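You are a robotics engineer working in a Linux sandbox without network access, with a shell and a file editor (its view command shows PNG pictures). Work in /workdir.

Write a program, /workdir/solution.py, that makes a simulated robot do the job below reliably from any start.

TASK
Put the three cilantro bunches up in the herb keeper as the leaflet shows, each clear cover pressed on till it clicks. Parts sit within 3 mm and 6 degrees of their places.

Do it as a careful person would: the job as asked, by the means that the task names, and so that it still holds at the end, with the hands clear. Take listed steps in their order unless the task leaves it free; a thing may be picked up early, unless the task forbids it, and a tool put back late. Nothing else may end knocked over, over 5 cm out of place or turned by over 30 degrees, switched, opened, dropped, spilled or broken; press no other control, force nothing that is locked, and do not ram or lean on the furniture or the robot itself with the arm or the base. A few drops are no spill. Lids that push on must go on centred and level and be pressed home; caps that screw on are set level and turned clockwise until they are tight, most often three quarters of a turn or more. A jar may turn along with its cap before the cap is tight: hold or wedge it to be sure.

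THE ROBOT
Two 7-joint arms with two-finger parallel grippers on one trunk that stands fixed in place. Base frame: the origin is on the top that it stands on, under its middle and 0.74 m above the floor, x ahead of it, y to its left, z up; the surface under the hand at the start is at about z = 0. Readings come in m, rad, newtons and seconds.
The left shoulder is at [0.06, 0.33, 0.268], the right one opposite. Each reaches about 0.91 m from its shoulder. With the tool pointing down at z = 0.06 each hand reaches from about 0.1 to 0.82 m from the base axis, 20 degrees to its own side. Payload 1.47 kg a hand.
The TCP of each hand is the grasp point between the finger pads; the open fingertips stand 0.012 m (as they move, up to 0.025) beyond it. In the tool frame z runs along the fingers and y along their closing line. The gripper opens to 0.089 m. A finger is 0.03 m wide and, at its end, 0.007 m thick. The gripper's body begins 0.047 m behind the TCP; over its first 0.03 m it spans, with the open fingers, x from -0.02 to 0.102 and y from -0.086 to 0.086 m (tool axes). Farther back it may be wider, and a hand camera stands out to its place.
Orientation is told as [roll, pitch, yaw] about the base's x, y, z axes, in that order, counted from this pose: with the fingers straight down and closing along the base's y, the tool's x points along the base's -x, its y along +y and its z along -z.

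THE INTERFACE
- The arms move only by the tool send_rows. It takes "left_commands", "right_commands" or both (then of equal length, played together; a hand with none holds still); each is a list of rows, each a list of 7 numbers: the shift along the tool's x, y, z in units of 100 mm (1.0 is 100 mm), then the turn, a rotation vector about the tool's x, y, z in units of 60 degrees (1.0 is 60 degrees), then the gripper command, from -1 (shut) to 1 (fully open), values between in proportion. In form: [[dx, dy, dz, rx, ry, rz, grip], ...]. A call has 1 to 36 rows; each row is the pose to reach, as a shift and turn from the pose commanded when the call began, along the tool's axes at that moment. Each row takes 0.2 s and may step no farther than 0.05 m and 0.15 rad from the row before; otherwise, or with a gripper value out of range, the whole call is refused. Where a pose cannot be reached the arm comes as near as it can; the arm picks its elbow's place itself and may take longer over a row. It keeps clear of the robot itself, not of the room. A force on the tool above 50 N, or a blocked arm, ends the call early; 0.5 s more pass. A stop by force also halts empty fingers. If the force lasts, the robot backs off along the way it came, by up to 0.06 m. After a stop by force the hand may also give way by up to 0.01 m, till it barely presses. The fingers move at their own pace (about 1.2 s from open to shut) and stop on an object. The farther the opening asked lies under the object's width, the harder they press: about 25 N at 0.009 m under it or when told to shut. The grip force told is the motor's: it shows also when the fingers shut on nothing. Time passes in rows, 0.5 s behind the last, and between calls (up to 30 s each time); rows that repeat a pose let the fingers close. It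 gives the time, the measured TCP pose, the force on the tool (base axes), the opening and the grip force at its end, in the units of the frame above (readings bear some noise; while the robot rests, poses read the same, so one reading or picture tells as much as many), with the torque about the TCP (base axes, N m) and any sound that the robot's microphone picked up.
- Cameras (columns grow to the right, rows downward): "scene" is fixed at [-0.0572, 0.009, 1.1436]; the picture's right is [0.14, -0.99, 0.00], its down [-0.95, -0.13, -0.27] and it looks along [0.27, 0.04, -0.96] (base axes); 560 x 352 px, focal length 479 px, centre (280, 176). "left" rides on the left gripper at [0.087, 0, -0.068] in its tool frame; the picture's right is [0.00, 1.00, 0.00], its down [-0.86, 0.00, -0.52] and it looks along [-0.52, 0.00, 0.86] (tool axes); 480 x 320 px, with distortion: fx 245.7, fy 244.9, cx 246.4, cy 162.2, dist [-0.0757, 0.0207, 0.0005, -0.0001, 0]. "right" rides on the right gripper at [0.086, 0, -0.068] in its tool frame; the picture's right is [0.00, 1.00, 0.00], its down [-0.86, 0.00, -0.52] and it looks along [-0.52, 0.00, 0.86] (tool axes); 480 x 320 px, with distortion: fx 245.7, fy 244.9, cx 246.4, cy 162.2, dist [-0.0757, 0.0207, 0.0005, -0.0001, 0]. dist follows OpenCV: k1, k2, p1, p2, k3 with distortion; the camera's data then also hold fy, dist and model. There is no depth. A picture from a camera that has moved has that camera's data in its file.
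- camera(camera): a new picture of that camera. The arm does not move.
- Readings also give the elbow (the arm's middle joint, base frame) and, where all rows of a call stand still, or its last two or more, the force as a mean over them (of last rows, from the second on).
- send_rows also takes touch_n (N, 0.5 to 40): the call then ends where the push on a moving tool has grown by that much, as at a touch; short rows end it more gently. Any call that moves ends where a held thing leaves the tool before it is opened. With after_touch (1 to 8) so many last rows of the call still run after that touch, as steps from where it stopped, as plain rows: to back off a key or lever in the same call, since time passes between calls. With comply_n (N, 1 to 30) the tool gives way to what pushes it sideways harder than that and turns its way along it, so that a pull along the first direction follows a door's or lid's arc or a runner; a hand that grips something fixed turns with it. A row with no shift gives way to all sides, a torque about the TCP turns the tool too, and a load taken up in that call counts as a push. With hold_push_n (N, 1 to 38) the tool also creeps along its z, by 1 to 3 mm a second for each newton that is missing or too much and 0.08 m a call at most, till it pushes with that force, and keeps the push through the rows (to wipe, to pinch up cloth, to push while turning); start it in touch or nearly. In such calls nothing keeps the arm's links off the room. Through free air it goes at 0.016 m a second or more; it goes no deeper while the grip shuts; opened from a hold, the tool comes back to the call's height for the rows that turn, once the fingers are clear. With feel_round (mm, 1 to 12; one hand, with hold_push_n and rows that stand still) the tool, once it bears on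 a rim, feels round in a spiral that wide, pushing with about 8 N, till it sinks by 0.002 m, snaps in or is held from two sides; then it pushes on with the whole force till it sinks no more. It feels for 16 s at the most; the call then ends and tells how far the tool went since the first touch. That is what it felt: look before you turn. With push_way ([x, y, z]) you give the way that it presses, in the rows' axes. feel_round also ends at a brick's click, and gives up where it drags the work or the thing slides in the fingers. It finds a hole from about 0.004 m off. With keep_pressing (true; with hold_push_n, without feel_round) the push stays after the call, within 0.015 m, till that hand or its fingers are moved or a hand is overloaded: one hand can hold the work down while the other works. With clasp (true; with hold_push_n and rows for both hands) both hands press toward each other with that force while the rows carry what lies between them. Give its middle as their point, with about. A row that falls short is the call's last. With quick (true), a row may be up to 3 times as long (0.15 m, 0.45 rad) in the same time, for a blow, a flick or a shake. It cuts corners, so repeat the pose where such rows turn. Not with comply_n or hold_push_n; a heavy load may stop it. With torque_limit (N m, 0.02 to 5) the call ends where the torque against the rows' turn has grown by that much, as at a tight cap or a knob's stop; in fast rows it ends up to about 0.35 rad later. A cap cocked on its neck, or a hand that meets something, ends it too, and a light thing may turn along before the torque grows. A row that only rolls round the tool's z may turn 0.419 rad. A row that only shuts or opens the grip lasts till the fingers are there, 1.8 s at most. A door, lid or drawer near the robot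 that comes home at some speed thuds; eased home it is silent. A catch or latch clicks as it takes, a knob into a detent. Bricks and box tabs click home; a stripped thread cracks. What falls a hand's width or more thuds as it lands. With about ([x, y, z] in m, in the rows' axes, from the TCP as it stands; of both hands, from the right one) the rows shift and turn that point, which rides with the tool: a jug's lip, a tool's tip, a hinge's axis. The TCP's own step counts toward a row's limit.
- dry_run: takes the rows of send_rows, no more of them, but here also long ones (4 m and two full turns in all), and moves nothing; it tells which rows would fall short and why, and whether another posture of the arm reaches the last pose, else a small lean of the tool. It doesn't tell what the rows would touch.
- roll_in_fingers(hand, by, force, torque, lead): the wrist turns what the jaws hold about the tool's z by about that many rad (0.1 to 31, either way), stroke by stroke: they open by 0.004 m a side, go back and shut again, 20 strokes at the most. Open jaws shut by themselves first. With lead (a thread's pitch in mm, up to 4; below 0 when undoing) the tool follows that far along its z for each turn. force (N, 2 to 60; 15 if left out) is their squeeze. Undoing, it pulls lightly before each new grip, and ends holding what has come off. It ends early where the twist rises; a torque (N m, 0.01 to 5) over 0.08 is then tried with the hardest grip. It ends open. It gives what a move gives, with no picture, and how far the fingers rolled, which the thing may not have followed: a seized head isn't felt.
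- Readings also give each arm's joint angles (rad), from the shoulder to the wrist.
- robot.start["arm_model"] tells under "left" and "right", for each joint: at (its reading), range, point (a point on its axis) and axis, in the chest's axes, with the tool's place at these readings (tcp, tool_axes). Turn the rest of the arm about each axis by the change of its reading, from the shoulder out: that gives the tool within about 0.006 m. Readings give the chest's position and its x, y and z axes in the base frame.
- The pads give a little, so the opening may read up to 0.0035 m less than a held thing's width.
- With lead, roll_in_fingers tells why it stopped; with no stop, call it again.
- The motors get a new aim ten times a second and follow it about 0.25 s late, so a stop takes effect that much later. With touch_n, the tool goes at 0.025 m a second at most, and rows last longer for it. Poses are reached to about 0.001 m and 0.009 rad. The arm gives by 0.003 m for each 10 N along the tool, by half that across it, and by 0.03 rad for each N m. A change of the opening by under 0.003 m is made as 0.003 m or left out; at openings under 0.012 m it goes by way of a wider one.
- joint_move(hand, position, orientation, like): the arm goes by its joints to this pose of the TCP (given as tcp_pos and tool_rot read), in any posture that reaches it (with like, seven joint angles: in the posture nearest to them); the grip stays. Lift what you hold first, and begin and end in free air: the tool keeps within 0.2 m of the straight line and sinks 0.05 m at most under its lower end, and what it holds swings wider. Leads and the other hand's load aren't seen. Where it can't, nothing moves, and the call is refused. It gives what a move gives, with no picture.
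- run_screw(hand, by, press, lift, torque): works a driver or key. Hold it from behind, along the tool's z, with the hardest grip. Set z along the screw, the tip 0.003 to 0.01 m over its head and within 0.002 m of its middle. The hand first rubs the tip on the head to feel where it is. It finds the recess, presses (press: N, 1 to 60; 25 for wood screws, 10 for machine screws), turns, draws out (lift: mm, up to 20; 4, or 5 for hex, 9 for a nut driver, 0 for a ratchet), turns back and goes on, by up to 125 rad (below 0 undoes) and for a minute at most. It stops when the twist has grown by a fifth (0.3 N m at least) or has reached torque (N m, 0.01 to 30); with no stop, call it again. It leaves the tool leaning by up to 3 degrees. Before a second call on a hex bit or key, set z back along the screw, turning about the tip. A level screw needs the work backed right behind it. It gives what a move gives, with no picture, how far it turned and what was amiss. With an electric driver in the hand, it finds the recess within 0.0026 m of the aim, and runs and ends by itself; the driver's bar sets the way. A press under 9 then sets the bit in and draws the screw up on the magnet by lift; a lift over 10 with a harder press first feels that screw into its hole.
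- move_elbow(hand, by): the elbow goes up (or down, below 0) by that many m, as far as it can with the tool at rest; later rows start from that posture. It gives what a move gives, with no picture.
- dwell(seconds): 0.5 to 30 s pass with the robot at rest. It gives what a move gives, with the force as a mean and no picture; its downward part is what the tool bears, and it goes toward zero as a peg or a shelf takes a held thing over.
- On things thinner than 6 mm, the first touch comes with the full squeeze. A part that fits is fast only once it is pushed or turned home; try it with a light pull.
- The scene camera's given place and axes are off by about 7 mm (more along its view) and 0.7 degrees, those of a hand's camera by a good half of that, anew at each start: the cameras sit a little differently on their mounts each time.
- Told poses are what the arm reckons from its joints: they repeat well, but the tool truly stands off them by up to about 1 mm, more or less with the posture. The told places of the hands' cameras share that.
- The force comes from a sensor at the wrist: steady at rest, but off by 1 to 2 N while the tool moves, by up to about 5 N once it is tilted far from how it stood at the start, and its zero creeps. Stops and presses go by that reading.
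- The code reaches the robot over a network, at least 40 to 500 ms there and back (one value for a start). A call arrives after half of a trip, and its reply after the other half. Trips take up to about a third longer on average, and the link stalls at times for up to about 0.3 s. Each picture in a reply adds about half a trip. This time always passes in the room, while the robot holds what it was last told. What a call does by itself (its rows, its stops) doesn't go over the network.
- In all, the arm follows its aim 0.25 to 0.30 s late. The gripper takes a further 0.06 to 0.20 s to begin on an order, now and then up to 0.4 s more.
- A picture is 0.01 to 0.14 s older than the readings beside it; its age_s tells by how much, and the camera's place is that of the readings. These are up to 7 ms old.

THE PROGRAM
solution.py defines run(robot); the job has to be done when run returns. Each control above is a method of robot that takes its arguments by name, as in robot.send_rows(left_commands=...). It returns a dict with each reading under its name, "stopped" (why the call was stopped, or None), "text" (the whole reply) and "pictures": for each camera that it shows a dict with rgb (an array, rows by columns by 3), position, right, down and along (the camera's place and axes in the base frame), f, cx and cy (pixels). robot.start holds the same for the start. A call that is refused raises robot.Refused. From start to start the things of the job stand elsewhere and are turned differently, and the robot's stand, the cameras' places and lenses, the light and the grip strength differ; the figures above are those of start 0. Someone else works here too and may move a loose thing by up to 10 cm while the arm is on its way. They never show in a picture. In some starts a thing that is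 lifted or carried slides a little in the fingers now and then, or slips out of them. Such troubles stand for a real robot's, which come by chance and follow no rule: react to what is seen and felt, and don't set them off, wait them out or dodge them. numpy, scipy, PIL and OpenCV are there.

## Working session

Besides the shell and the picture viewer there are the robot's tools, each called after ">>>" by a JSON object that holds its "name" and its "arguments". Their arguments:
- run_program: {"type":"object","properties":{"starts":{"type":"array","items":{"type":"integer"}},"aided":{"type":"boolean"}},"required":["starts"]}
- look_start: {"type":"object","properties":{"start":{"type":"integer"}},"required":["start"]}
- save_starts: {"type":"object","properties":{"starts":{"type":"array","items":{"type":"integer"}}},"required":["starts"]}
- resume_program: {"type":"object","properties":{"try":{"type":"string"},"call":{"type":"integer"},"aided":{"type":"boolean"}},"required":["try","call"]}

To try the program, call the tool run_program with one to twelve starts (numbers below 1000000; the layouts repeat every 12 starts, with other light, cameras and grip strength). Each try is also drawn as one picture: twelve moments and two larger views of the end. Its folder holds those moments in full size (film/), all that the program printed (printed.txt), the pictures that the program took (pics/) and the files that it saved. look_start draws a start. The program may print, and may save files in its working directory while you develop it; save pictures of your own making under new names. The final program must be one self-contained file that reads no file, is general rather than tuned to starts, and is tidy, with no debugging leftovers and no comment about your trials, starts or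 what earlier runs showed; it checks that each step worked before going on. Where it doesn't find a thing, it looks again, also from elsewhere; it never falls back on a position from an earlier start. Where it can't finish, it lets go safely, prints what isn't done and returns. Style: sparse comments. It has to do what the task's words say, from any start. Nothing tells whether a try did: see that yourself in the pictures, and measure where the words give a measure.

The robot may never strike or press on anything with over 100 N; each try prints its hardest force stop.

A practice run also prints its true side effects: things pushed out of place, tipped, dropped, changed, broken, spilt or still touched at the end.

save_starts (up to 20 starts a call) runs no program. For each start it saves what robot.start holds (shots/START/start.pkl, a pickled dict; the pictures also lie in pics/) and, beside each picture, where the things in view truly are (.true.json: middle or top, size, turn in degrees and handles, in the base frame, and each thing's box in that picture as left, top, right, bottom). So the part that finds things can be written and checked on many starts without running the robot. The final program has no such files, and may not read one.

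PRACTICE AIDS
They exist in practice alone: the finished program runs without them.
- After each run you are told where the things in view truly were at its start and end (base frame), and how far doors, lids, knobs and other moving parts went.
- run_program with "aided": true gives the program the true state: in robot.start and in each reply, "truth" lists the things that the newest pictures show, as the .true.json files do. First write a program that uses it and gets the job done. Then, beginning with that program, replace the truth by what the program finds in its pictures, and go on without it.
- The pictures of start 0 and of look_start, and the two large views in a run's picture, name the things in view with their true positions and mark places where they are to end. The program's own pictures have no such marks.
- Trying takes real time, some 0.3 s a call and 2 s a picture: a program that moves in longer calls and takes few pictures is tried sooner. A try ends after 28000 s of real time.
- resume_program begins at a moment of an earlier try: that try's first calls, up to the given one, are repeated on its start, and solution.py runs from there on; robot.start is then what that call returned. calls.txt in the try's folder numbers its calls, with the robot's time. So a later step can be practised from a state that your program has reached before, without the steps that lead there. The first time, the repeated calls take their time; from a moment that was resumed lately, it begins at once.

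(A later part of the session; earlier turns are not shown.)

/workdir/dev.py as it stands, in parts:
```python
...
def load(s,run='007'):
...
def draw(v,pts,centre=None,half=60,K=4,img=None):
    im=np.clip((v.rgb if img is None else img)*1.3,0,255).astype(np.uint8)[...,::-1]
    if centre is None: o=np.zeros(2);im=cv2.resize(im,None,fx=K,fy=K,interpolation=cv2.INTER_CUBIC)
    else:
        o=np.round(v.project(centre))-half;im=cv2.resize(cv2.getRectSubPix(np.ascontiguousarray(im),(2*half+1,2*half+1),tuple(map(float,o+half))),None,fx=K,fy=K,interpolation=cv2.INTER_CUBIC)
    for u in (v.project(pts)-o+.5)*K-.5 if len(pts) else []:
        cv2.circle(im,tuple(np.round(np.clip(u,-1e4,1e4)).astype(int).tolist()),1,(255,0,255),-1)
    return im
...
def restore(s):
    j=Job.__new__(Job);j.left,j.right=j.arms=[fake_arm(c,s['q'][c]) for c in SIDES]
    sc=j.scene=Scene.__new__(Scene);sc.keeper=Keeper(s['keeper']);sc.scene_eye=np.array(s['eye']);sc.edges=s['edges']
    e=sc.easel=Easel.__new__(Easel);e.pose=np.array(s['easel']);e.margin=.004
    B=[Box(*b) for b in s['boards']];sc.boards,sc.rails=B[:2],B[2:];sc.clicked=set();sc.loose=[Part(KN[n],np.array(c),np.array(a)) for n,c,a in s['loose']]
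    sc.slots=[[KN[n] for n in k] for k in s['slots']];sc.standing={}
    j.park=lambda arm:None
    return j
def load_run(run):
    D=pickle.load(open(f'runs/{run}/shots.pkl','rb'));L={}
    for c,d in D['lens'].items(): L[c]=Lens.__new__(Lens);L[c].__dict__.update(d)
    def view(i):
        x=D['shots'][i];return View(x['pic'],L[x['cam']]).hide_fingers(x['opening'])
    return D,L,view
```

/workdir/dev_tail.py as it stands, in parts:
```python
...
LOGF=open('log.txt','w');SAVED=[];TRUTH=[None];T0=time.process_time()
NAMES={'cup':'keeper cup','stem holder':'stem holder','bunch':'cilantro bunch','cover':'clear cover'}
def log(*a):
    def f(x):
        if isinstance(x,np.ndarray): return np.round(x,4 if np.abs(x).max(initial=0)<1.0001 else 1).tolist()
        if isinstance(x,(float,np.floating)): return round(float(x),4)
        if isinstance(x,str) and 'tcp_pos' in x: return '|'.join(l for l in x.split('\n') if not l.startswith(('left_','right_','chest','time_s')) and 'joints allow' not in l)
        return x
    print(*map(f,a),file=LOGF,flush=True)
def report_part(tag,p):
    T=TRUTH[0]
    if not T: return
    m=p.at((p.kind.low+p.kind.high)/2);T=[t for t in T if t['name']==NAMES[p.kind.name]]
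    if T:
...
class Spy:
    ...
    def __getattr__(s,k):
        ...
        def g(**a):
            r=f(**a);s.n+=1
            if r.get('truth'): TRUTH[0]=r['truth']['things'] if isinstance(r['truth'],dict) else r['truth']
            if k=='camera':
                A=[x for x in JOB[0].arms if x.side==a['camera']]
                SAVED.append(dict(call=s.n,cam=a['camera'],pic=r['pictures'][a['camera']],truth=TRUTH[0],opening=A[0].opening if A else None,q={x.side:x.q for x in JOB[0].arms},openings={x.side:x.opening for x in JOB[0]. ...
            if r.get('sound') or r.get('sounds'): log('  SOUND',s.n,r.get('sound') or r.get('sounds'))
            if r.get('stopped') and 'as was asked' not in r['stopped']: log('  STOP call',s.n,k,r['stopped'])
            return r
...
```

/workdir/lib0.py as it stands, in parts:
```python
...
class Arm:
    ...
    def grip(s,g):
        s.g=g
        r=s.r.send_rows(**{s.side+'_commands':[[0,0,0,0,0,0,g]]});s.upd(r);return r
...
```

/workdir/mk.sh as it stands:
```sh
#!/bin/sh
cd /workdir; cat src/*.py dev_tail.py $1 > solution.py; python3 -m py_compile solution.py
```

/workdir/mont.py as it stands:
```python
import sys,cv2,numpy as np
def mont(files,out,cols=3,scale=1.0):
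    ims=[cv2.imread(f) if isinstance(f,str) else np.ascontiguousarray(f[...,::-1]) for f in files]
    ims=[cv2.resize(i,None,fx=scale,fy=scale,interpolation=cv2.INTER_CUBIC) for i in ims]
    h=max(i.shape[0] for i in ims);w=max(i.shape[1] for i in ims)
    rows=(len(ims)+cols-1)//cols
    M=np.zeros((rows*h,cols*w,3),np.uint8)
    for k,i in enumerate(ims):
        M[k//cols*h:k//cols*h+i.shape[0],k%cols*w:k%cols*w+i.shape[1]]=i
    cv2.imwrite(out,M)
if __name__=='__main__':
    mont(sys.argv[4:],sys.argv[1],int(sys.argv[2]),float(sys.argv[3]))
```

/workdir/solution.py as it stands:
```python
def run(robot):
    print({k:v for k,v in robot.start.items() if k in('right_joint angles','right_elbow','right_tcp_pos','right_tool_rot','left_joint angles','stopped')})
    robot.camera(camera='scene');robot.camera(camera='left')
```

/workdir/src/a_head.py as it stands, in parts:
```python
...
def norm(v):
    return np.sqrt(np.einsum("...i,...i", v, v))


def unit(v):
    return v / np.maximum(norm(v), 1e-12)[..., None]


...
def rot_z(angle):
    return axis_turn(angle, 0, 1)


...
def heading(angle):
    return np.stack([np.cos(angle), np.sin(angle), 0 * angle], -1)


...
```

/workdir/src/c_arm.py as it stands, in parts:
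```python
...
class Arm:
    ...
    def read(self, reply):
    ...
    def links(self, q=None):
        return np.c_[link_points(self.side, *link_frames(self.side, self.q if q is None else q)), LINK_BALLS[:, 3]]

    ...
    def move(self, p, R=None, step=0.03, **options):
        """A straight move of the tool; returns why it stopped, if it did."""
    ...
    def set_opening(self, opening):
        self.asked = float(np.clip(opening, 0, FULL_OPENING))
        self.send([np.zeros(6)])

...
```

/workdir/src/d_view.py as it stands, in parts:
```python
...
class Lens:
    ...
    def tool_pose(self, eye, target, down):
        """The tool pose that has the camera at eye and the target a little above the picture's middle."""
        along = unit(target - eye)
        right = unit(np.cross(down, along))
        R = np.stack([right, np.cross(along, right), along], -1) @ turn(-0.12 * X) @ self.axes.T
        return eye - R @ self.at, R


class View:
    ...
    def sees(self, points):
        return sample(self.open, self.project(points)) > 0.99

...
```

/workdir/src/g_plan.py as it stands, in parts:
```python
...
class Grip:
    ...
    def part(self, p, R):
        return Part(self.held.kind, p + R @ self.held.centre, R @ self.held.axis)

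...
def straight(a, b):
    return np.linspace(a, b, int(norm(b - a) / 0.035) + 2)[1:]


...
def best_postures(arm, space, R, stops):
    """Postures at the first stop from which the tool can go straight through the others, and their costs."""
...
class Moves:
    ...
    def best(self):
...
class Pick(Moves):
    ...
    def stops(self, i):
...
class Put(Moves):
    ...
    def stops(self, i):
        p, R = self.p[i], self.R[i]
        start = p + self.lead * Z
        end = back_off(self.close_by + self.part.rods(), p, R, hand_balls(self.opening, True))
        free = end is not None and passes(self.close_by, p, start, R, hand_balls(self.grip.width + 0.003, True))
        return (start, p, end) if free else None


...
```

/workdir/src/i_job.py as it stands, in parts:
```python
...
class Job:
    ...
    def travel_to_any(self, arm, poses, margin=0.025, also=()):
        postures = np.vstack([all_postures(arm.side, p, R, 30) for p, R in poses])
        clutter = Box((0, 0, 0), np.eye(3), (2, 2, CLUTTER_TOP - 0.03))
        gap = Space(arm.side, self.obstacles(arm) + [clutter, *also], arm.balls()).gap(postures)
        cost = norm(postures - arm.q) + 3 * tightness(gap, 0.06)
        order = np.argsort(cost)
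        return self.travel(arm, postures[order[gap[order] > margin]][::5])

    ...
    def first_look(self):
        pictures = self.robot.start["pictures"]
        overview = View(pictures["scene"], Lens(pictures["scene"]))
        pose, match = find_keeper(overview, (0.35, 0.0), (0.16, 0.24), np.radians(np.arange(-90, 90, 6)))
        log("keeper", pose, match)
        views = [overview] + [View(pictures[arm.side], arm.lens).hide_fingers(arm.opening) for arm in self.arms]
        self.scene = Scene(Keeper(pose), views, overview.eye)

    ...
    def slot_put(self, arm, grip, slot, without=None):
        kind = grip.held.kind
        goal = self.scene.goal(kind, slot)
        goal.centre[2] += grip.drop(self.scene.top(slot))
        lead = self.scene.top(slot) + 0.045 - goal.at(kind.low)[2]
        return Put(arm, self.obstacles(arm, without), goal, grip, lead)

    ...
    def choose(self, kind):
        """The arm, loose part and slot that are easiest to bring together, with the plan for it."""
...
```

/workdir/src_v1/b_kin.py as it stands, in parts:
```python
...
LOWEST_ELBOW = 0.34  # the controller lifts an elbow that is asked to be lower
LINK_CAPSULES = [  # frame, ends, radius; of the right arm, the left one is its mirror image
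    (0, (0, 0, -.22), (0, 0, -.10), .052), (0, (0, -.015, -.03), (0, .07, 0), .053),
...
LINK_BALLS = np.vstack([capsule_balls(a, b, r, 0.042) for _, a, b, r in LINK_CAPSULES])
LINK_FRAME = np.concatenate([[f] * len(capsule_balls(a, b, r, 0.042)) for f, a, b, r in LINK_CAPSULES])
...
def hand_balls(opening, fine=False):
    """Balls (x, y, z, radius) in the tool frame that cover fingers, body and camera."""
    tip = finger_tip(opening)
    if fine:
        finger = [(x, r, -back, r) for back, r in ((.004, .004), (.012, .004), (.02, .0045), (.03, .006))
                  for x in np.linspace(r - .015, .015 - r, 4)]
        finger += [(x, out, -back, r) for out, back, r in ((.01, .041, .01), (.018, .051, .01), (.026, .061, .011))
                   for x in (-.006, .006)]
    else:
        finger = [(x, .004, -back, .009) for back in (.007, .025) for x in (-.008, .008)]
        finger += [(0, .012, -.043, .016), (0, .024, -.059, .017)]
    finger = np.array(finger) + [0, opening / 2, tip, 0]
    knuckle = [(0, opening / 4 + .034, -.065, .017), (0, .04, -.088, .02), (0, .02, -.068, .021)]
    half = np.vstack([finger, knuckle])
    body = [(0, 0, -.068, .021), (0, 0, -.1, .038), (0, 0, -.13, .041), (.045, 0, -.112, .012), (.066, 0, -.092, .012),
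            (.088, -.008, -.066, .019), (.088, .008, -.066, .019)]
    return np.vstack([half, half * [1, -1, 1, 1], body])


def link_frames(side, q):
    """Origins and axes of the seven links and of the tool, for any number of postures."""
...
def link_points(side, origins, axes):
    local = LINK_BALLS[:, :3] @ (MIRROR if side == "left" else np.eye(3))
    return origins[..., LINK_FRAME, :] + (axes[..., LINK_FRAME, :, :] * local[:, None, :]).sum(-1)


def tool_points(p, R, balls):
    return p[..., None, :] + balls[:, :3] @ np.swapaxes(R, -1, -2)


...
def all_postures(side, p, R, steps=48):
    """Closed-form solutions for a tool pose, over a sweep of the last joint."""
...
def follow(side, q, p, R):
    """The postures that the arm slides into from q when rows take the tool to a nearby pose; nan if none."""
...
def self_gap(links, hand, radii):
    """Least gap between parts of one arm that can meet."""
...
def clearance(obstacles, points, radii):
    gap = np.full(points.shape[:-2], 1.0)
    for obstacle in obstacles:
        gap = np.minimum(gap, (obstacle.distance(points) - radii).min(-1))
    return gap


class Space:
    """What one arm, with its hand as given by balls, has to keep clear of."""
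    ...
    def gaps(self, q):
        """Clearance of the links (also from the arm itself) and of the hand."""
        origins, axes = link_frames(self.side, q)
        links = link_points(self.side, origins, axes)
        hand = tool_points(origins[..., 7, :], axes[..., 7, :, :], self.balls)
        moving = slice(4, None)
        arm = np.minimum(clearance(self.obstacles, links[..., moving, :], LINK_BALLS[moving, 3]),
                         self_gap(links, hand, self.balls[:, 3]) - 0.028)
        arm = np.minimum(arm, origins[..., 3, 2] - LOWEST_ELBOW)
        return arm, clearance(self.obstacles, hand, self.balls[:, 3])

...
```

View /workdir/v/a.png

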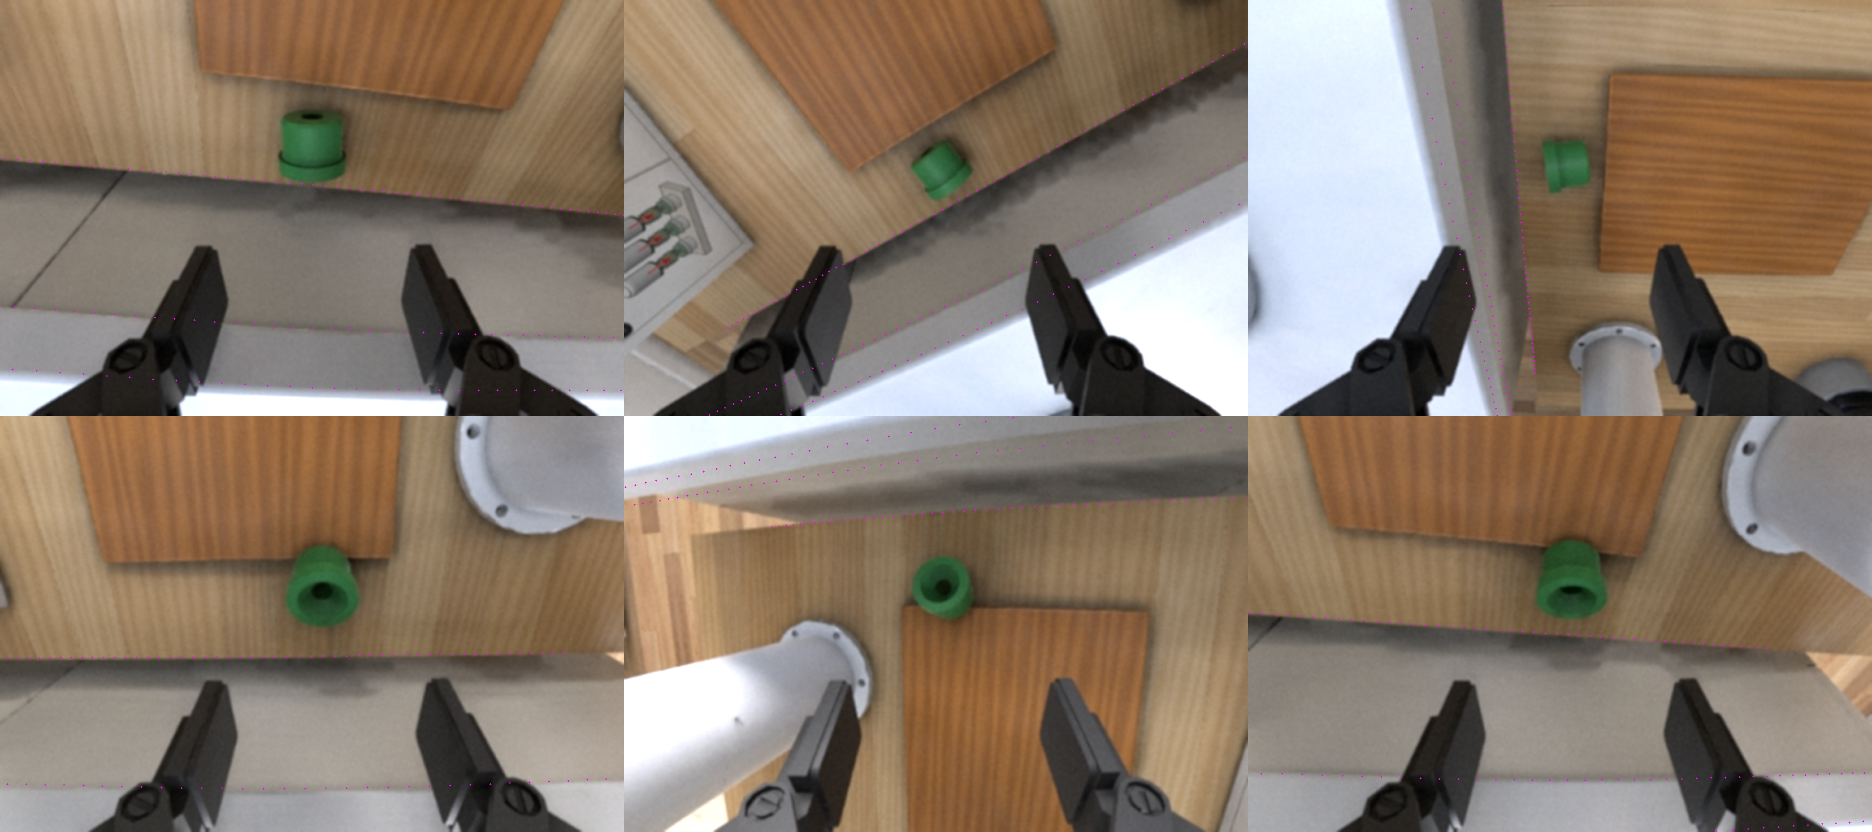

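```bash
cd /workdir; cat > t3.py <<'E'
exec(open('dev.py').read())
c=[]
for run in ('015_start7','015_start2','015_start1','015_start5'):
    D,L,view=load_run(run)
    for i,x in enumerate(D['shots']):
        o='left' if x['cam']=='right' else 'right';p,R=tool_pose(o,x['q'][o]);v=view(i) if i<140 else None
        if v is None: break
        m=p-0.1*R[:,2];d=m-v.eye
        if norm(d)<.4 and unit(d)@v.axes[:,2]>.5 and v.sees(m) and v.sees(p-0.16*R[:,2]): c.append((abs(unit(d)@R[:,1]),run,i,o))
c.sort(reverse=True);print(c[:6]);ims=[]
for _,run,i,o in c[:3]+c[8:11]:
    D,L,view=load_run(run);x=D['shots'][i];p,R=tool_pose(o,x['q'][o]);v=view(i)
    pts=p+np.array([(r,0,-b) for r in (-.05,-.04,0,.05) for b in np.arange(0,.2,.01)])@R.T
    ims.append(draw(v,pts,p-.1*R[:,2],half=90,K=3)[...,::-1])
mont(ims,'v/a.png',3,1)
E
python3 t3.py
```

```text
[(np.float64(0.9849977119745841), '015_start7', 32, 'left'), (np.float64(0.4054339065398667), '015_start7', 85, 'left')]
```

View /workdir/v/a.png

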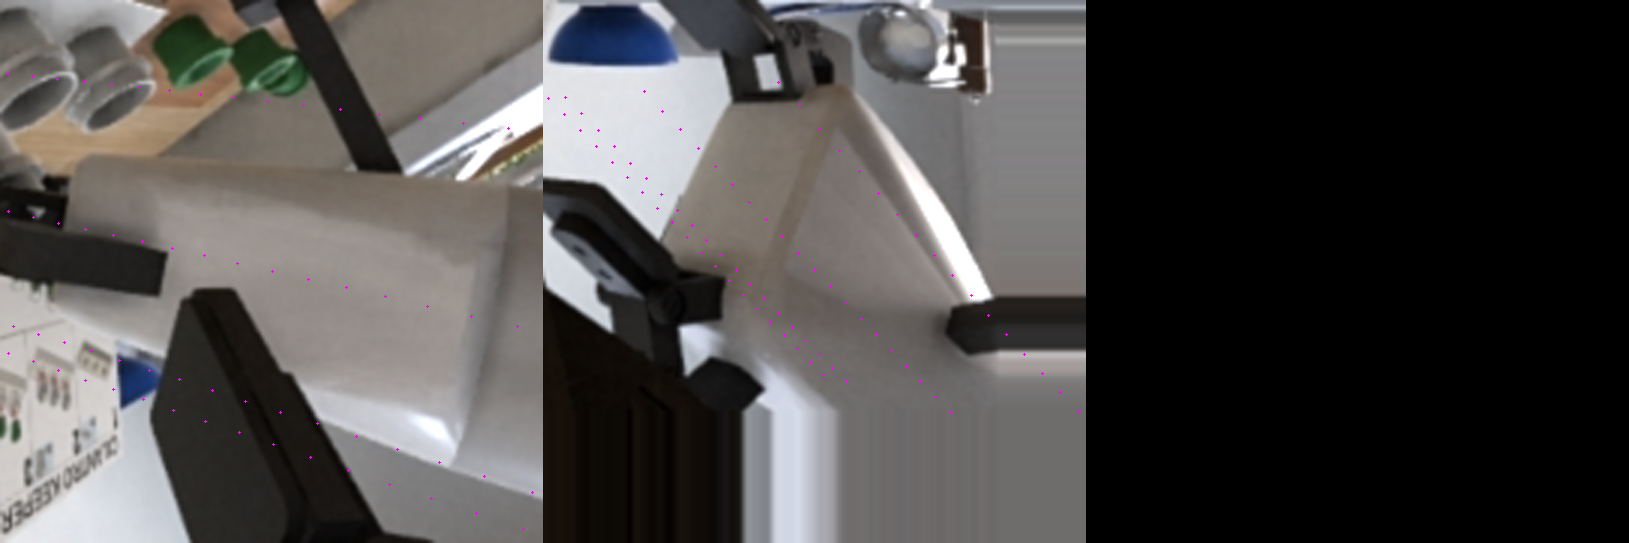

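```bash
cd /workdir; python3 - <<'E'
s=open('dev_tail.py').read()
s=s.replace("    print(*map(f,a),file=LOGF,flush=True)\n","    print(*map(f,a),file=LOGF,flush=True)\n    if a[0]=='TROUBLE':\n        NT[0]+=1\n        if NT[0]>MAXTROUBLE: raise Abort('troubles')\n")
s=s.replace("def log(*a):","NT=[0];MAXTROUBLE=4;MAXTIME=1500\nclass Abort(Exception): pass\ndef log(*a):",1)
s=s.replace("            r=f(**a);s.n+=1\n","            r=f(**a);s.n+=1\n            if r.get('time_s',0)>MAXTIME: raise Abort('time')\n")
s=s.replace("log('  STOP call',s.n,k,r['stopped'])","log('  STOP call',s.n,k,r['stopped'],r['left_joint angles'],r['right_joint angles'])")
open('dev_tail.py','w').write(s)
E
cat > e5.py <<'E'
def work(self):
    self.first_look();a=self.left;sc=self.scene;e=0.4465;log('edge',sc.edges)
    a.set_opening(0.071)
    for yaw in (90,120,180,-90):
        R=rot_z(np.radians(yaw))@DOWN
        if not self.travel_to_any(a,[(np.array([0.24,0.30 if yaw==-90 else 0.33,0.2]),R)]): log('no',yaw);continue
        for z in ((0.12,0.10,0.085,0.07,0.05,0.035) if yaw==90 else (0.10,0.07,0.04)):
            if z<.07 and yaw!=90 and False: continue
            y0=e-(0.09 if yaw==90 else 0.125)
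            a.move(np.array([0.25,y0,z]),R,step=.02)
            s=a.move(np.array([0.25,e-0.012,z]),step=.003,touch_n=3)
            log('yaw',yaw,'x',R[:,0],'z',z,'b',0.13-z,0.16-z,'r',e-a.p[1],a.force,a.reply['left_torque'],bool(s))
            a.move(np.array([0.25,y0,z]),step=.02)
        a.move(np.array([0.24,0.30,0.2]),step=.02)
Job.work=work
E
./mk.sh e5.py; python3 -c "
import json;d=json.load(open('shots/7/pics/000_scene.true.json'));d=d['things'] if isinstance(d,dict) else d
for t in d: print(t['name'],t['centre'])"
```

```text
keeper cup [0.408, 0.253, 0.039]
stem holder [0.335, 0.146, 0.028]
cilantro bunch [0.301, -0.281, 0.03]
keeper cup [0.26, 0.226, 0.039]
stem holder [0.329, 0.279, 0.028]
cilantro bunch [0.291, -0.355, 0.03]
keeper cup [0.193, 0.321, 0.035]
stem holder [0.345, 0.396, 0.022]
cilantro bunch [0.281, -0.43, 0.03]
clear cover [0.483, -0.216, 0.028]
clear cover [0.447, -0.377, 0.066]
clear cover [0.435, -0.466, 0.066]
herb keeper base [0.35, -0.074, 0.016]
herb keeper leaflet [0.62, 0.149, 0.133]
cup board [0.315, 0.226, 0.005]
herb board [0.344, -0.363, 0.011]
```

```bash
cd /workdir; sed -i 's/\[0.25,/[0.32,/g; s/\[0.24,/[0.32,/g' e5.py; ./mk.sh e5.py
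```

```text
(no output)
```

>>> {"name": "run_program", "arguments": {"starts": [1], "aided": true}}

```text
start 1: the program ran to its end; ended at 137 s after 54 calls; force stops 0; side effects: none; picture: runs/017_start1/film.png
truly, at the start (base frame, m): keeper cup middle [0.236, 0.124, 0.039], turned -21.0 degrees; stem holder middle [0.325, 0.099, 0.028], turned 97.0 degrees; cilantro bunch middle [0.3, -0.298, 0.03], turned -90.0 degrees; keeper cup middle [0.26, 0.216, 0.039], turned -93.0 degrees; stem holder middle [0.396, 0.175, 0.028], turned -18.0 degrees; cilantro bunch middle [0.3, -0.373, 0.03], turned -90.0 degrees; keeper cup middle [0.217, 0.319, 0.039], turned 131.0 degrees; stem holder middle [0.414, 0.277, 0.028], turned -21.0 degrees; cilantro bunch middle [0.3, -0.448, 0.03], turned -90.0 degrees; clear cover middle [0.408, -0.287, 0.038], turned 163.0 degrees; clear cover middle [0.45, -0.164, 0.028], turned 89.0 degrees; clear cover middle [0.448, -0.503, 0.037], turned 177.0 degrees; herb keeper base middle [0.35, -0.074, 0.016], turned -90.0 degrees; cup board middle [0.315, 0.213, 0.005], turned -93.0 degrees; herb keeper leaflet middle [0.603, 0.149, 0.133], turned -82.0 degrees; herb board middle [0.353, -0.373, 0.011], turned -90.0 degrees
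truly, at the end (base frame, m): keeper cup middle [0.236, 0.124, 0.039], turned -21.0 degrees; stem holder middle [0.325, 0.099, 0.028], turned 97.0 degrees; cilantro bunch middle [0.3, -0.298, 0.03], turned -90.0 degrees; stem holder middle [0.396, 0.175, 0.028], turned -18.0 degrees; cilantro bunch middle [0.3, -0.373, 0.03], turned -90.0 degrees; stem holder middle [0.414, 0.277, 0.028], turned -21.0 degrees; cilantro bunch middle [0.3, -0.448, 0.03], turned -90.0 degrees; clear cover middle [0.408, -0.287, 0.038], turned 163.0 degrees; clear cover middle [0.45, -0.164, 0.028], turned 89.0 degrees; clear cover middle [0.448, -0.503, 0.037], turned 177.0 degrees; cup board middle [0.315, 0.213, 0.005], turned -93.0 degrees; herb keeper base middle [0.35, -0.074, 0.016], turned -90.0 degrees; herb keeper leaflet middle [0.603, 0.149, 0.133], turned -82.0 degrees; herb board middle [0.353, -0.373, 0.011], turned -90.0 degrees; glass lid middle [0.38, 0.73, 0.2], turned -86.0 degrees
```

```bash
cd /workdir; grep -v "^travel" runs/017_start1/log.txt | cut -c1-220
```

```text
keeper [0.338, -0.072, 0.0] 0.9406
room [0.6083, 0.1457, 0.1334] 0.438 [0.44, -0.599]
edge (np.float64(0.44000000000000006), np.float64(-0.5990000000000002))
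yaw 90 x [-0.0, -1.0, 0.0] z 0.12 b 0.01 0.04 r 0.0126 [-0.2, -0.5, 0.1] [0.01, -0.03, 0.02] True
yaw 90 x [-0.0, -1.0, 0.0] z 0.1 b 0.03 0.06 r 0.0183 [-0.3, -0.6, 0.0] [0.07, -0.05, 0.01] True
yaw 90 x [-0.0, -1.0, 0.0] z 0.085 b 0.045 0.075 r 0.0211 [-0.1, -0.6, 0.0] [0.07, -0.01, 0.01] True
yaw 90 x [-0.0, -1.0, 0.0] z 0.07 b 0.06 0.09 r 0.052 [0.0, -0.6, 0.2] [0.09, 0.01, 0.0] True
yaw 90 x [-0.0, -1.0, 0.0] z 0.05 b 0.08 0.11 r 0.0514 [-0.1, -0.8, -0.1] [0.12, -0.02, -0.01] True
yaw 90 x [-0.0, -1.0, 0.0] z 0.035 b 0.095 0.125 r 0.0514 [-0.2, -0.2, -0.3] [0.03, -0.03, 0.0] True
yaw 120 x [0.5, -0.866, 0.0] z 0.1 b 0.03 0.06 r 0.0417 [0.0, -1.5, 0.0] [0.13, -0.05, -0.09] True
yaw 120 x [0.5, -0.866, 0.0] z 0.07 b 0.06 0.09 r 0.0519 [-0.5, -0.2, -0.1] [0.04, -0.06, 0.01] True
yaw 120 x [0.5, -0.866, 0.0] z 0.04 b 0.09 0.12 r 0.0522 [-0.3, -0.5, -0.1] [0.07, -0.05, 0.0] True
yaw 180 x [1.0, -0.0, 0.0] z 0.1 b 0.03 0.06 r 0.0772 [-0.2, -2.0, -0.6] [0.14, -0.03, 0.0] True
yaw 180 x [1.0, -0.0, 0.0] z 0.07 b 0.06 0.09 r 0.0772 [-0.1, -1.3, -0.3] [0.09, -0.04, -0.02] True
yaw 180 x [1.0, -0.0, 0.0] z 0.04 b 0.09 0.12 r 0.0475 [0.0, -1.7, -1.9] [0.09, -0.01, -0.01] True
yaw -90 x [-0.0, 1.0, 0.0] z 0.1 b 0.03 0.06 r 0.0255 [-0.6, -0.8, -0.1] [0.09, -0.08, 0.0] True
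yaw -90 x [-0.0, 1.0, 0.0] z 0.07 b 0.06 0.09 r 0.1047 [-0.2, -0.6, -0.2] [0.1, -0.05, -0.02] True
yaw -90 x [-0.0, 1.0, 0.0] z 0.04 b 0.09 0.12 r 0.1048 [-0.4, -0.4, -0.3] [0.07, -0.07, 0.0] True
end cpu 1.3276 t 136.4
```

```bash
cd /workdir; cat > e5.py <<'E'
def work(self):
    self.first_look();a=self.left;sc=self.scene;e=0.4455;log('edge',sc.edges)
    a.set_opening(0.05)
    for yaw,zs,r0 in ((90,(.082,.079,.076,.073,.027),.07),(135,(.085,.07,.03),.085),(180,(.13,.115,.1,.05,.035,.027),.09),(-150,(.07,.035),.11),(-120,(.07,.035),.12),(-90,(.098,.095,.09,.085,.035,.031,.027),.12)):
        R=rot_z(np.radians(yaw))@DOWN
        if not self.travel_to_any(a,[(np.array([0.32,0.30,0.2]),R)]): log('no',yaw);continue
        for z in zs:
            y0=e-r0
            a.move(np.array([0.32,y0,z]),R,step=.02)
            s=a.move(np.array([0.32,e-0.012,z]),step=.003,touch_n=3)
            log('yaw',yaw,'z',z,'b',0.13-z,0.16-z,'r',e-a.p[1],a.force,a.reply['left_torque'],bool(s))
            a.move(np.array([0.32,y0,z]),step=.02)
        a.move(np.array([0.32,0.30,0.2]),step=.02)
Job.work=work
E
./mk.sh e5.py
```

```text
(no output)
```

>>> {"name": "run_program", "arguments": {"starts": [1], "aided": true}}

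```text
start 1: the program ran to its end; ended at 171 s after 88 calls; force stops 0; side effects: none; picture: runs/018_start1/film.png
truly, at the start (base frame, m): keeper cup middle [0.236, 0.124, 0.039], turned -21.0 degrees; stem holder middle [0.325, 0.099, 0.028], turned 97.0 degrees; cilantro bunch middle [0.3, -0.298, 0.03], turned -90.0 degrees; keeper cup middle [0.26, 0.216, 0.039], turned -93.0 degrees; stem holder middle [0.396, 0.175, 0.028], turned -18.0 degrees; cilantro bunch middle [0.3, -0.373, 0.03], turned -90.0 degrees; keeper cup middle [0.217, 0.319, 0.039], turned 131.0 degrees; stem holder middle [0.414, 0.277, 0.028], turned -21.0 degrees; cilantro bunch middle [0.3, -0.448, 0.03], turned -90.0 degrees; clear cover middle [0.408, -0.287, 0.038], turned 163.0 degrees; clear cover middle [0.45, -0.164, 0.028], turned 89.0 degrees; clear cover middle [0.448, -0.503, 0.037], turned 177.0 degrees; herb keeper base middle [0.35, -0.074, 0.016], turned -90.0 degrees; cup board middle [0.315, 0.213, 0.005], turned -93.0 degrees; herb keeper leaflet middle [0.603, 0.149, 0.133], turned -82.0 degrees; herb board middle [0.353, -0.373, 0.011], turned -90.0 degrees
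truly, at the end (base frame, m): keeper cup middle [0.236, 0.124, 0.039], turned -21.0 degrees; stem holder middle [0.325, 0.099, 0.028], turned 97.0 degrees; cilantro bunch middle [0.3, -0.298, 0.03], turned -90.0 degrees; keeper cup middle [0.26, 0.216, 0.039], turned -93.0 degrees; stem holder middle [0.396, 0.175, 0.028], turned -18.0 degrees; cilantro bunch middle [0.3, -0.373, 0.03], turned -90.0 degrees; stem holder middle [0.415, 0.277, 0.028], turned -21.0 degrees; cilantro bunch middle [0.3, -0.448, 0.03], turned -90.0 degrees; clear cover middle [0.408, -0.287, 0.038], turned 163.0 degrees; clear cover middle [0.45, -0.164, 0.028], turned 89.0 degrees; clear cover middle [0.448, -0.503, 0.037], turned 177.0 degrees; cup board middle [0.315, 0.213, 0.005], turned -93.0 degrees; herb keeper base middle [0.35, -0.074, 0.016], turned -90.0 degrees; herb keeper leaflet middle [0.603, 0.149, 0.133], turned -82.0 degrees; herb board middle [0.353, -0.373, 0.011], turned -90.0 degrees; glass lid middle [0.38, 0.73, 0.2], turned -86.0 degrees
```

```bash
cd /workdir; grep -v "^travel" runs/018_start1/log.txt | cut -c1-220
```

```text
keeper [0.338, -0.072, 0.0] 0.9406
room [0.6083, 0.1457, 0.1334] 0.438 [0.44, -0.599]
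edge (np.float64(0.44000000000000006), np.float64(-0.5990000000000002))
yaw 90 z 0.082 b 0.048 0.078 r 0.0205 [-0.1, -0.1, -0.2] [0.03, -0.02, 0.0] True
yaw 90 z 0.079 b 0.051 0.081 r 0.0207 [0.0, -0.8, -0.2] [0.09, -0.01, 0.01] True
yaw 90 z 0.076 b 0.054 0.084 r 0.0506 [-0.1, -0.6, -0.1] [0.08, -0.01, 0.01] True
yaw 90 z 0.073 b 0.057 0.087 r 0.0506 [-0.1, -0.4, -0.2] [0.07, -0.01, 0.0] True
yaw 90 z 0.027 b 0.103 0.133 r 0.0513 [-0.1, -0.6, -0.1] [0.1, -0.02, 0.0] True
yaw 135 z 0.085 b 0.045 0.075 r 0.0515 [-0.1, -0.7, -0.2] [0.07, -0.03, -0.03] True
yaw 135 z 0.07 b 0.06 0.09 r 0.0496 [0.2, -1.4, -0.5] [0.1, -0.01, -0.07] True
yaw 135 z 0.03 b 0.1 0.13 r 0.0838 [-2.2, 1.8, 4.7] [-0.03, 0.11, -0.03] True
yaw 180 z 0.13 b 0.0 0.03 r 0.047 [-0.4, -0.5, 0.8] [0.1, -0.04, 0.01] True
yaw 180 z 0.115 b 0.015 0.045 r 0.0647 [-0.1, -0.3, -0.4] [0.05, -0.03, 0.0] True
yaw 180 z 0.1 b 0.03 0.06 r 0.0692 [-0.4, -0.3, -0.3] [0.02, -0.05, 0.01] True
yaw 180 z 0.05 b 0.08 0.11 r 0.0503 [-0.1, -0.5, -0.4] [0.05, -0.02, -0.01] True
yaw 180 z 0.035 b 0.095 0.125 r 0.045 [-0.2, -1.1, -0.5] [0.12, -0.04, -0.01] True
yaw 180 z 0.027 b 0.103 0.133 r 0.0887 [-1.1, -1.2, 1.1] [0.0, -0.06, -0.03] True
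yaw -150 z 0.07 b 0.06 0.09 r 0.0607 [-0.2, -1.4, -0.6] [0.1, -0.07, 0.01] True
yaw -150 z 0.035 b 0.095 0.125 r 0.0562 [-0.2, -0.6, -0.4] [0.08, -0.03, -0.03] True
yaw -120 z 0.07 b 0.06 0.09 r 0.0948 [-0.5, -0.7, -0.2] [0.12, -0.08, -0.01] True
yaw -120 z 0.035 b 0.095 0.125 r 0.0895 [-0.4, -0.3, -0.3] [0.05, -0.06, 0.0] True
yaw -90 z 0.098 b 0.032 0.062 r 0.0244 [-0.3, -0.9, -0.3] [0.12, -0.04, -0.01] True
yaw -90 z 0.095 b 0.035 0.065 r 0.0915 [-0.6, -0.4, 0.4] [0.15, -0.08, 0.02] True
yaw -90 z 0.09 b 0.04 0.07 r 0.0943 [0.1, -0.4, -0.3] [0.06, 0.01, 0.0] True
yaw -90 z 0.085 b 0.045 0.075 r 0.0958 [-0.3, -0.2, -0.3] [0.04, -0.06, 0.0] True
yaw -90 z 0.035 b 0.095 0.125 r 0.0953 [0.2, -0.8, -0.9] [0.03, 0.0, -0.04] True
yaw -90 z 0.031 b 0.099 0.129 r 0.1189 [-1.1, 1.5, 3.9] [0.06, 0.04, 0.04] True
yaw -90 z 0.027 b 0.103 0.133 r 0.1191 [-0.7, -0.2, 4.2] [0.04, -0.09, 0.0] True
  STOP call 88 send_rows stopped in row 3 (left hand): the held thing left the tool; the commanded pose is now the measured one [-0.489, -0.494, 0.648, 2.95, 0.485, 0.656, 1.276] [1.452, -0.304, -0.892, 2.101, -0.248, 1.
end cpu 1.3289 t 170.4
```

```bash
cd /workdir
python3 - <<'E'
s=open('src/b_kin.py').read()
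old=s[s.index("        finger += [(x, out, -back, r) for out, back, r in ((.01"):s.index("    return np.vstack([half, half")]
new='''        finger += [(x, out, -back, r) for out, back, r in ((.01, .041, .01), (.018, .051, .01), (.028, .063, .012))
                   for x in (-.006, .006)]
    else:
        finger = [(x, .004, -back, .009) for back in (.007, .025) for x in (-.008, .008)]
        finger += [(0, .012, -.043, .016), (0, .026, -.061, .017)]
    finger = np.array(finger) + [0, opening / 2, tip, 0]
    half = np.vstack([finger, [(0, 0.4 * opening + .032, -.06, .017), (0, .036, -.08, .018), (0, .02, -.068, .021)]])
    body = [(0, 0, -.068, .021), (-.006, 0, -.128, .046), (.052, 0, -.1, .014), (.084, 0, -.085, .02),
            (.086, 0, -.069, .015)]
    body += [(.032 * x - .006, .032 * y, -.095, .014) for x, y, _ in heading(np.radians(np.arange(0, 360, 36)))]
'''
s=s.replace(old,new)
s=s.replace('''        moving = slice(4, None)
        arm = np.minimum(clearance(self.obstacles, links[..., moving, :], LINK_BALLS[moving, 3]),
''','''        radii = LINK_BALLS[:, 3] + np.where((LINK_FRAME == 2) | (LINK_FRAME == 3), ELBOW_ROOM, 0)
        arm = np.minimum(clearance(self.obstacles, links[..., 4:, :], radii[4:]),
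''')
s=s.replace("LINK_CAPSULES = [","ELBOW_ROOM = 0.03  # and lets it drift a little\nLINK_CAPSULES = [")
open('src/b_kin.py','w').write(s)
E
cat > t3.py <<'E'
exec(open('dev.py').read())
for run,n in (('015_start2',8),('015_start1',8)):
    D,L,view=load_run(run);j=restore(D['snaps'][n]);t=time.time()
    arm,part,slot,(c,grip,pick,put)=j.choose(BUNCH);print(time.time()-t,part.centre,slot,c,grip.held.axis,pick.cost,put.cost,put.R[:,2],len(put.postures))
    q=follow('right',pick.postures[0],pick.p,pick.R)
    for p in straight(pick.start,pick.p).tolist()+straight(pick.p,pick.end).tolist(): q=follow('right',pick.postures[0] if p==straight(pick.start,pick.p)[0].tolist() else q,np.array(p),pick.R)
    arm.q=q;arm.p,arm.R=tool_pose('right',q);arm.grip=grip;j.scene.loose.remove(part)
    P=j.slot_put(arm,grip,slot);b=P.best();print(b and (b.cost,b.R[:,2]),np.isfinite(P.costs).sum())
    space=Space(arm.side,P.others,hand_balls(.07))
    for i in np.argsort(P.costs):
        if np.isfinite(P.costs[i]):
            st=P.stops(i);print(round(P.costs[i],2),P.R[i][:,2],st is not None,st and best_postures(arm,space,P.R[i],st)[1][:3])
E
python3 t3.py
```

```text
48.833908796310425 [ 0.2295 -0.4079  0.0289] 0 4.784071315124006 [-0.8192  0.     -0.5736] 1.094674789963631 2.7010533676047803 [ 0.6275  0.5265 -0.5736] 1
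(np.float64(2.800114433417656), array([ 0.6275,  0.5265, -0.5736])) 30
1.3 [ 0.8192 -0.     -0.5736] True []
1.3 [ 0.8067 -0.1422 -0.5736] True []
1.3 [ 0.8067  0.1422 -0.5736] True []
1.3 [ 0.7698 -0.2802 -0.5736] True []
1.3 [ 0.7698  0.2802 -0.5736] True []
1.31 [ 0.7094 -0.4096 -0.5736] True []
1.31 [ 0.7094  0.4096 -0.5736] True []
1.31 [ 0.6275 -0.5265 -0.5736] True []
1.31 [ 0.6275  0.5265 -0.5736] True [1.489]
1.31 [ 0.5265 -0.6275 -0.5736] True []
1.32 [ 0.5265  0.6275 -0.5736] True []
1.32 [ 0.4096 -0.7094 -0.5736] True []
1.32 [ 0.4096  0.7094 -0.5736] True []
1.32 [ 0.2802 -0.7698 -0.5736] True []
1.33 [ 0.2802  0.7698 -0.5736] True []
1.33 [ 0.1422 -0.8067 -0.5736] True []
1.34 [-0.     -0.8192 -0.5736] True []
1.35 [-0.1422 -0.8067 -0.5736] True []
1.35 [-0.2802 -0.7698 -0.5736] True []
1.36 [-0.4096 -0.7094 -0.5736] True []
1.37 [-0.4096  0.7094 -0.5736] False None
1.37 [-0.5265 -0.6275 -0.5736] True []
1.37 [-0.5265  0.6275 -0.5736] False None
1.38 [-0.6275 -0.5265 -0.5736] True []
1.38 [-0.6275  0.5265 -0.5736] True []
1.38 [-0.7094 -0.4096 -0.5736] False None
1.39 [-0.7094  0.4096 -0.5736] True []
1.39 [-0.7698 -0.2802 -0.5736] False None
1.41 [-0.2802  0.7698 -0.5736] False None
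1.67 [-0.7698  0.2802 -0.5736] False None
20.34616446495056 [ 0.2903 -0.3709  0.0316] 0 3.4570559298970167 [-0.8192  0.     -0.5736] 1.0738170041563786 1.842895768185043 [ 0.7698 -0.2802 -0.5736] 1
(np.float64(2.3607613519320396), array([ 0.7698,  0.2802, -0.5736])) 13
1.3 [ 0.8192 -0.     -0.5736] True []
1.3 [ 0.8067  0.1422 -0.5736] True []
1.3 [ 0.8067 -0.1422 -0.5736] True []
1.3 [ 0.7698  0.2802 -0.5736] True [1.0595 1.1001 1.1002]
1.3 [ 0.7698 -0.2802 -0.5736] True [1.0726]
1.3 [ 0.7094 -0.4096 -0.5736] True []
1.31 [ 0.6275 -0.5265 -0.5736] True []
1.31 [ 0.5265 -0.6275 -0.5736] True []
1.32 [ 0.4096 -0.7094 -0.5736] True [1.194  1.2777 1.3228]
1.33 [ 0.2802 -0.7698 -0.5736] True [1.1805]
1.33 [ 0.1422 -0.8067 -0.5736] True []
1.34 [-0.     -0.8192 -0.5736] False None
1.35 [-0.1422 -0.8067 -0.5736] False None
```

```bash
cd /workdir; cat > t3.py <<'E'
exec(open('dev.py').read())
D,L,view=load_run('015_start2');j=restore(D['snaps'][8]);arm=j.right;print(j.left.p,j.left.q,[len(s) for s in j.scene.slots])
for ax in ([-0.8192,0,-0.5736],[0.9659,0,-0.2588],[-0.9659,0,-0.2588],[.8192,0,-.5736]):
  g=[g for g in GRIPS[BUNCH] if norm(g.held.axis-ax)<.01]
  if not g: continue
  grip=g[0];print('GRIP',ax,grip.cost)
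  P=j.slot_put(arm,grip,0);obs=P.others
  for i in range(0,len(P.p),3):
    p=P.p[i]+P.lead*Z;R=P.R[i];Q=all_postures('right',p,R,36)
    if not len(Q): print(R[:,2],'none');continue
    o,a=link_frames('right',Q);links=link_points('right',o,a);hb=hand_balls(.07);hand=tool_points(o[:,7],a[:,7],hb)
    radii = LINK_BALLS[:, 3] + np.where((LINK_FRAME == 2) | (LINK_FRAME == 3), ELBOW_ROOM, 0)
    G=np.array([clearance([ob],links[:,4:],radii[4:]) for ob in obs]);sg=self_gap(links,hand,hb[:,3])-.028;el=o[:,3,2]-LOWEST_ELBOW
    allg=np.vstack([G,sg,el]);b=allg.min(0).argmax();k=allg[:,b].argmin()
    print(R[:,2],round(P.costs[i],2),len(Q),'ok',(allg.min(0)>.012).sum(),'best gap',round(allg.min(0)[b],3),'by',{len(obs):'self',len(obs)+1:'elbow',len(obs)-1:'other'}.get(k,k),Q[b].round(1))
E
python3 t3.py
```

```text
[ 0.3235 -0.1396  0.1559] [ 1.082  0.845 -0.115  1.005  0.15   1.857  0.106] [2, 2, 2]
GRIP [-0.8192, 0, -0.5736] 0.3403431575555949
[-0.8192  0.     -0.5736] 1.3 13 ok 0 best gap -0.063 by elbow [-0.2  1.6  1.7  1.5 -0.6  1.8  1.5]
[-0.7094 -0.4096 -0.5736] 1.31 18 ok 0 best gap -0.098 by other [ 1.4  1.2 -1.2  1.   1.   2.5 -0.1]
[-0.4096 -0.7094 -0.5736] 1.31 18 ok 0 best gap -0.035 by other [ 0.6  1.4  1.6  0.7 -1.   2.6  0.6]
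[-0.     -0.8192 -0.5736] 1.31 19 ok 0 best gap -0.06 by other [ 0.6  1.2  1.3  1.  -1.1  2.5  0.1]
[ 0.4096 -0.7094 -0.5736] 1.29 21 ok 0 best gap -0.076 by other [ 1.7  0.6 -0.4  1.6 -0.5  1.7 -0.7]
[ 0.7094 -0.4096 -0.5736] 1.27 33 ok 0 best gap -0.046 by 7 [-1.3 -0.9  2.5  1.4  2.7 -1.3  2. ]
[ 0.8192 -0.     -0.5736] 1.24 36 ok 0 best gap -0.01 by other [-0.2 -0.4  1.5  2.5 -0.9  0.7 -1.1]
[ 0.7094  0.4096 -0.5736] 1.22 61 ok 9 best gap 0.026 by 7 [-0.2 -0.8  1.3  2.8 -0.4 -0.3 -1.9]
[ 0.4096  0.7094 -0.5736] 1.22 69 ok 14 best gap 0.043 by other [ 2.3 -0.2 -1.2  2.9  0.2 -0.7  2.8]
[ 0.      0.8192 -0.5736] inf 83 ok 0 best gap -0.006 by other [-0.9  0.7  1.9  2.6  1.6 -0.   0.7]
[-0.4096  0.7094 -0.5736] 1.25 43 ok 0 best gap -0.026 by other [ 2.5 -0.1 -1.8  2.4  1.1  1.   0.9]
[-0.7094  0.4096 -0.5736] 1.28 27 ok 0 best gap -0.058 by other [ 0.8  0.3 -0.2  2.   0.9  1.5  0.7]
GRIP [0.9659, 0, -0.2588] 0.25831623289730987
[ 0.9659  0.     -0.2588] 1.44 34 ok 0 best gap -0.042 by 6 [ 2.3  0.2 -0.8  2.4 -1.4  1.2  2.5]
[ 0.8365  0.483  -0.2588] 1.45 49 ok 0 best gap -0.023 by 6 [ 0.1 -0.3  1.2  2.7 -2.1  0.7  2.8]
[ 0.483   0.8365 -0.2588] 1.45 14 ok 0 best gap -0.006 by other [ 1.6  0.5 -0.6  2.9 -0.1 -1.4  0.2]
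[ 0.      0.9659 -0.2588] inf 74 ok 0 best gap -0.04 by other [ 2.6  0.3 -2.   2.7  2.1  1.3 -2.5]
[-0.483   0.8365 -0.2588] inf 45 ok 0 best gap -0.046 by other [ 2.7 -1.2 -1.9  1.9 -2.8 -0.7  1.2]
[-0.8365  0.483  -0.2588] 1.43 22 ok 0 best gap -0.046 by other [-0.6  1.4  1.4  2.  -0.1  1.2 -1.7]
[-0.9659  0.     -0.2588] inf 14 ok 0 best gap -0.056 by other [ 1.3  1.4 -1.5  1.2  1.7  2.8 -2.8]
[-0.8365 -0.483  -0.2588] none
[-0.483  -0.8365 -0.2588] none
[-0.     -0.9659 -0.2588] none
[ 0.483  -0.8365 -0.2588] 1.42 15 ok 0 best gap -0.061 by other [ 1.7  0.8 -0.4  1.4 -0.5  1.9  2.4]
[ 0.8365 -0.483  -0.2588] 1.43 25 ok 0 best gap -0.041 by other [ 1.4  0.5  0.2  1.9 -1.1  1.7  2.5]
GRIP [-0.9659, 0, -0.2588] 0.008316232897309853
[-0.9659  0.     -0.2588] inf 10 ok 0 best gap -0.056 by elbow [-0.1  1.5  1.5  1.4 -0.2  1.9  1.4]
[-0.8365 -0.483  -0.2588] none
[-0.483  -0.8365 -0.2588] none
[-0.     -0.9659 -0.2588] none
[ 0.483  -0.8365 -0.2588] 1.37 15 ok 0 best gap -0.061 by other [-1.2 -0.9  2.4  1.4 -0.4  1.9 -0.9]
[ 0.8365 -0.483  -0.2588] 1.36 28 ok 0 best gap -0.045 by 7 [-1.2 -0.5  2.6  2.  -0.9  1.5 -0.7]
[ 0.9659 -0.     -0.2588] 1.34 30 ok 0 best gap -0.043 by 7 [-0.2 -1.1  1.6  2.5 -0.4  0.5 -1.2]
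[ 0.8365  0.483  -0.2588] 1.34 52 ok 0 best gap -0.023 by 6 [-0.2 -1.4  1.7  2.9 -0.1 -0.5 -1.5]
[ 0.483   0.8365 -0.2588] inf 12 ok 0 best gap -0.009 by other [ 1.6  0.5 -0.7  2.9 -0.1 -1.5 -2.8]
[ 0.      0.9659 -0.2588] inf 76 ok 0 best gap -0.04 by other [-1.4  0.2  2.1  2.7  2.   0.9  0.4]
[-0.483   0.8365 -0.2588] inf 41 ok 0 best gap -0.05 by other [-0.4  1.2  1.1  1.9 -2.7 -0.8 -2. ]
[-0.8365  0.483  -0.2588] 1.36 19 ok 0 best gap -0.04 by elbow [ 1.5  1.5 -1.6  1.9  2.   2.8  0.6]
GRIP [0.8192, 0, -0.5736] 1.238343157555595
[ 0.8192  0.     -0.5736] 1.36 32 ok 0 best gap -0.004 by other [-0.1 -0.4  1.5  2.5 -0.9  0.7  2. ]
[ 0.7094  0.4096 -0.5736] 1.38 55 ok 13 best gap 0.034 by 7 [-0.1 -0.8  1.3  2.8 -0.5 -0.2  1.4]
[ 0.4096  0.7094 -0.5736] 1.39 68 ok 19 best gap 0.054 by self [ 2.2 -0.3 -1.1  2.9  0.3 -0.7 -0.4]
[ 0.      0.8192 -0.5736] inf 71 ok 0 best gap -0.007 by other [ 2.6  0.8 -1.9  2.7  1.9  1.3 -2. ]
[-0.4096  0.7094 -0.5736] inf 46 ok 0 best gap -0.03 by other [-0.9  0.2  1.6  2.4  1.1  0.9 -2.2]
[-0.7094  0.4096 -0.5736] 1.33 22 ok 0 best gap -0.063 by other [-0.   1.5  1.7  1.4  2.5 -1.5  1.9]
[-0.8192  0.     -0.5736] 1.31 12 ok 0 best gap -0.071 by other [-0.2  1.4  1.6  1.5 -0.5  1.8 -1.7]
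[-0.7094 -0.4096 -0.5736] 1.29 12 ok 0 best gap -0.092 by other [ 0.4  1.7  2.   0.9 -1.   2.5 -1.9]
[-0.4096 -0.7094 -0.5736] 1.29 8 ok 0 best gap -0.032 by other [ 0.7  1.4  1.4  0.6 -1.   2.6 -2.7]
[-0.     -0.8192 -0.5736] 1.3 15 ok 0 best gap -0.063 by other [ 1.8  1.4 -1.5  1.   0.6  2.2  2. ]
[ 0.4096 -0.7094 -0.5736] 1.31 18 ok 0 best gap -0.071 by other [-1.4 -0.6  2.6  1.6 -0.4  1.7  2.4]
[ 0.7094 -0.4096 -0.5736] 1.34 30 ok 0 best gap -0.045 by other [ 1.8  0.9 -0.6  1.4  2.7 -1.3 -1.1]
```

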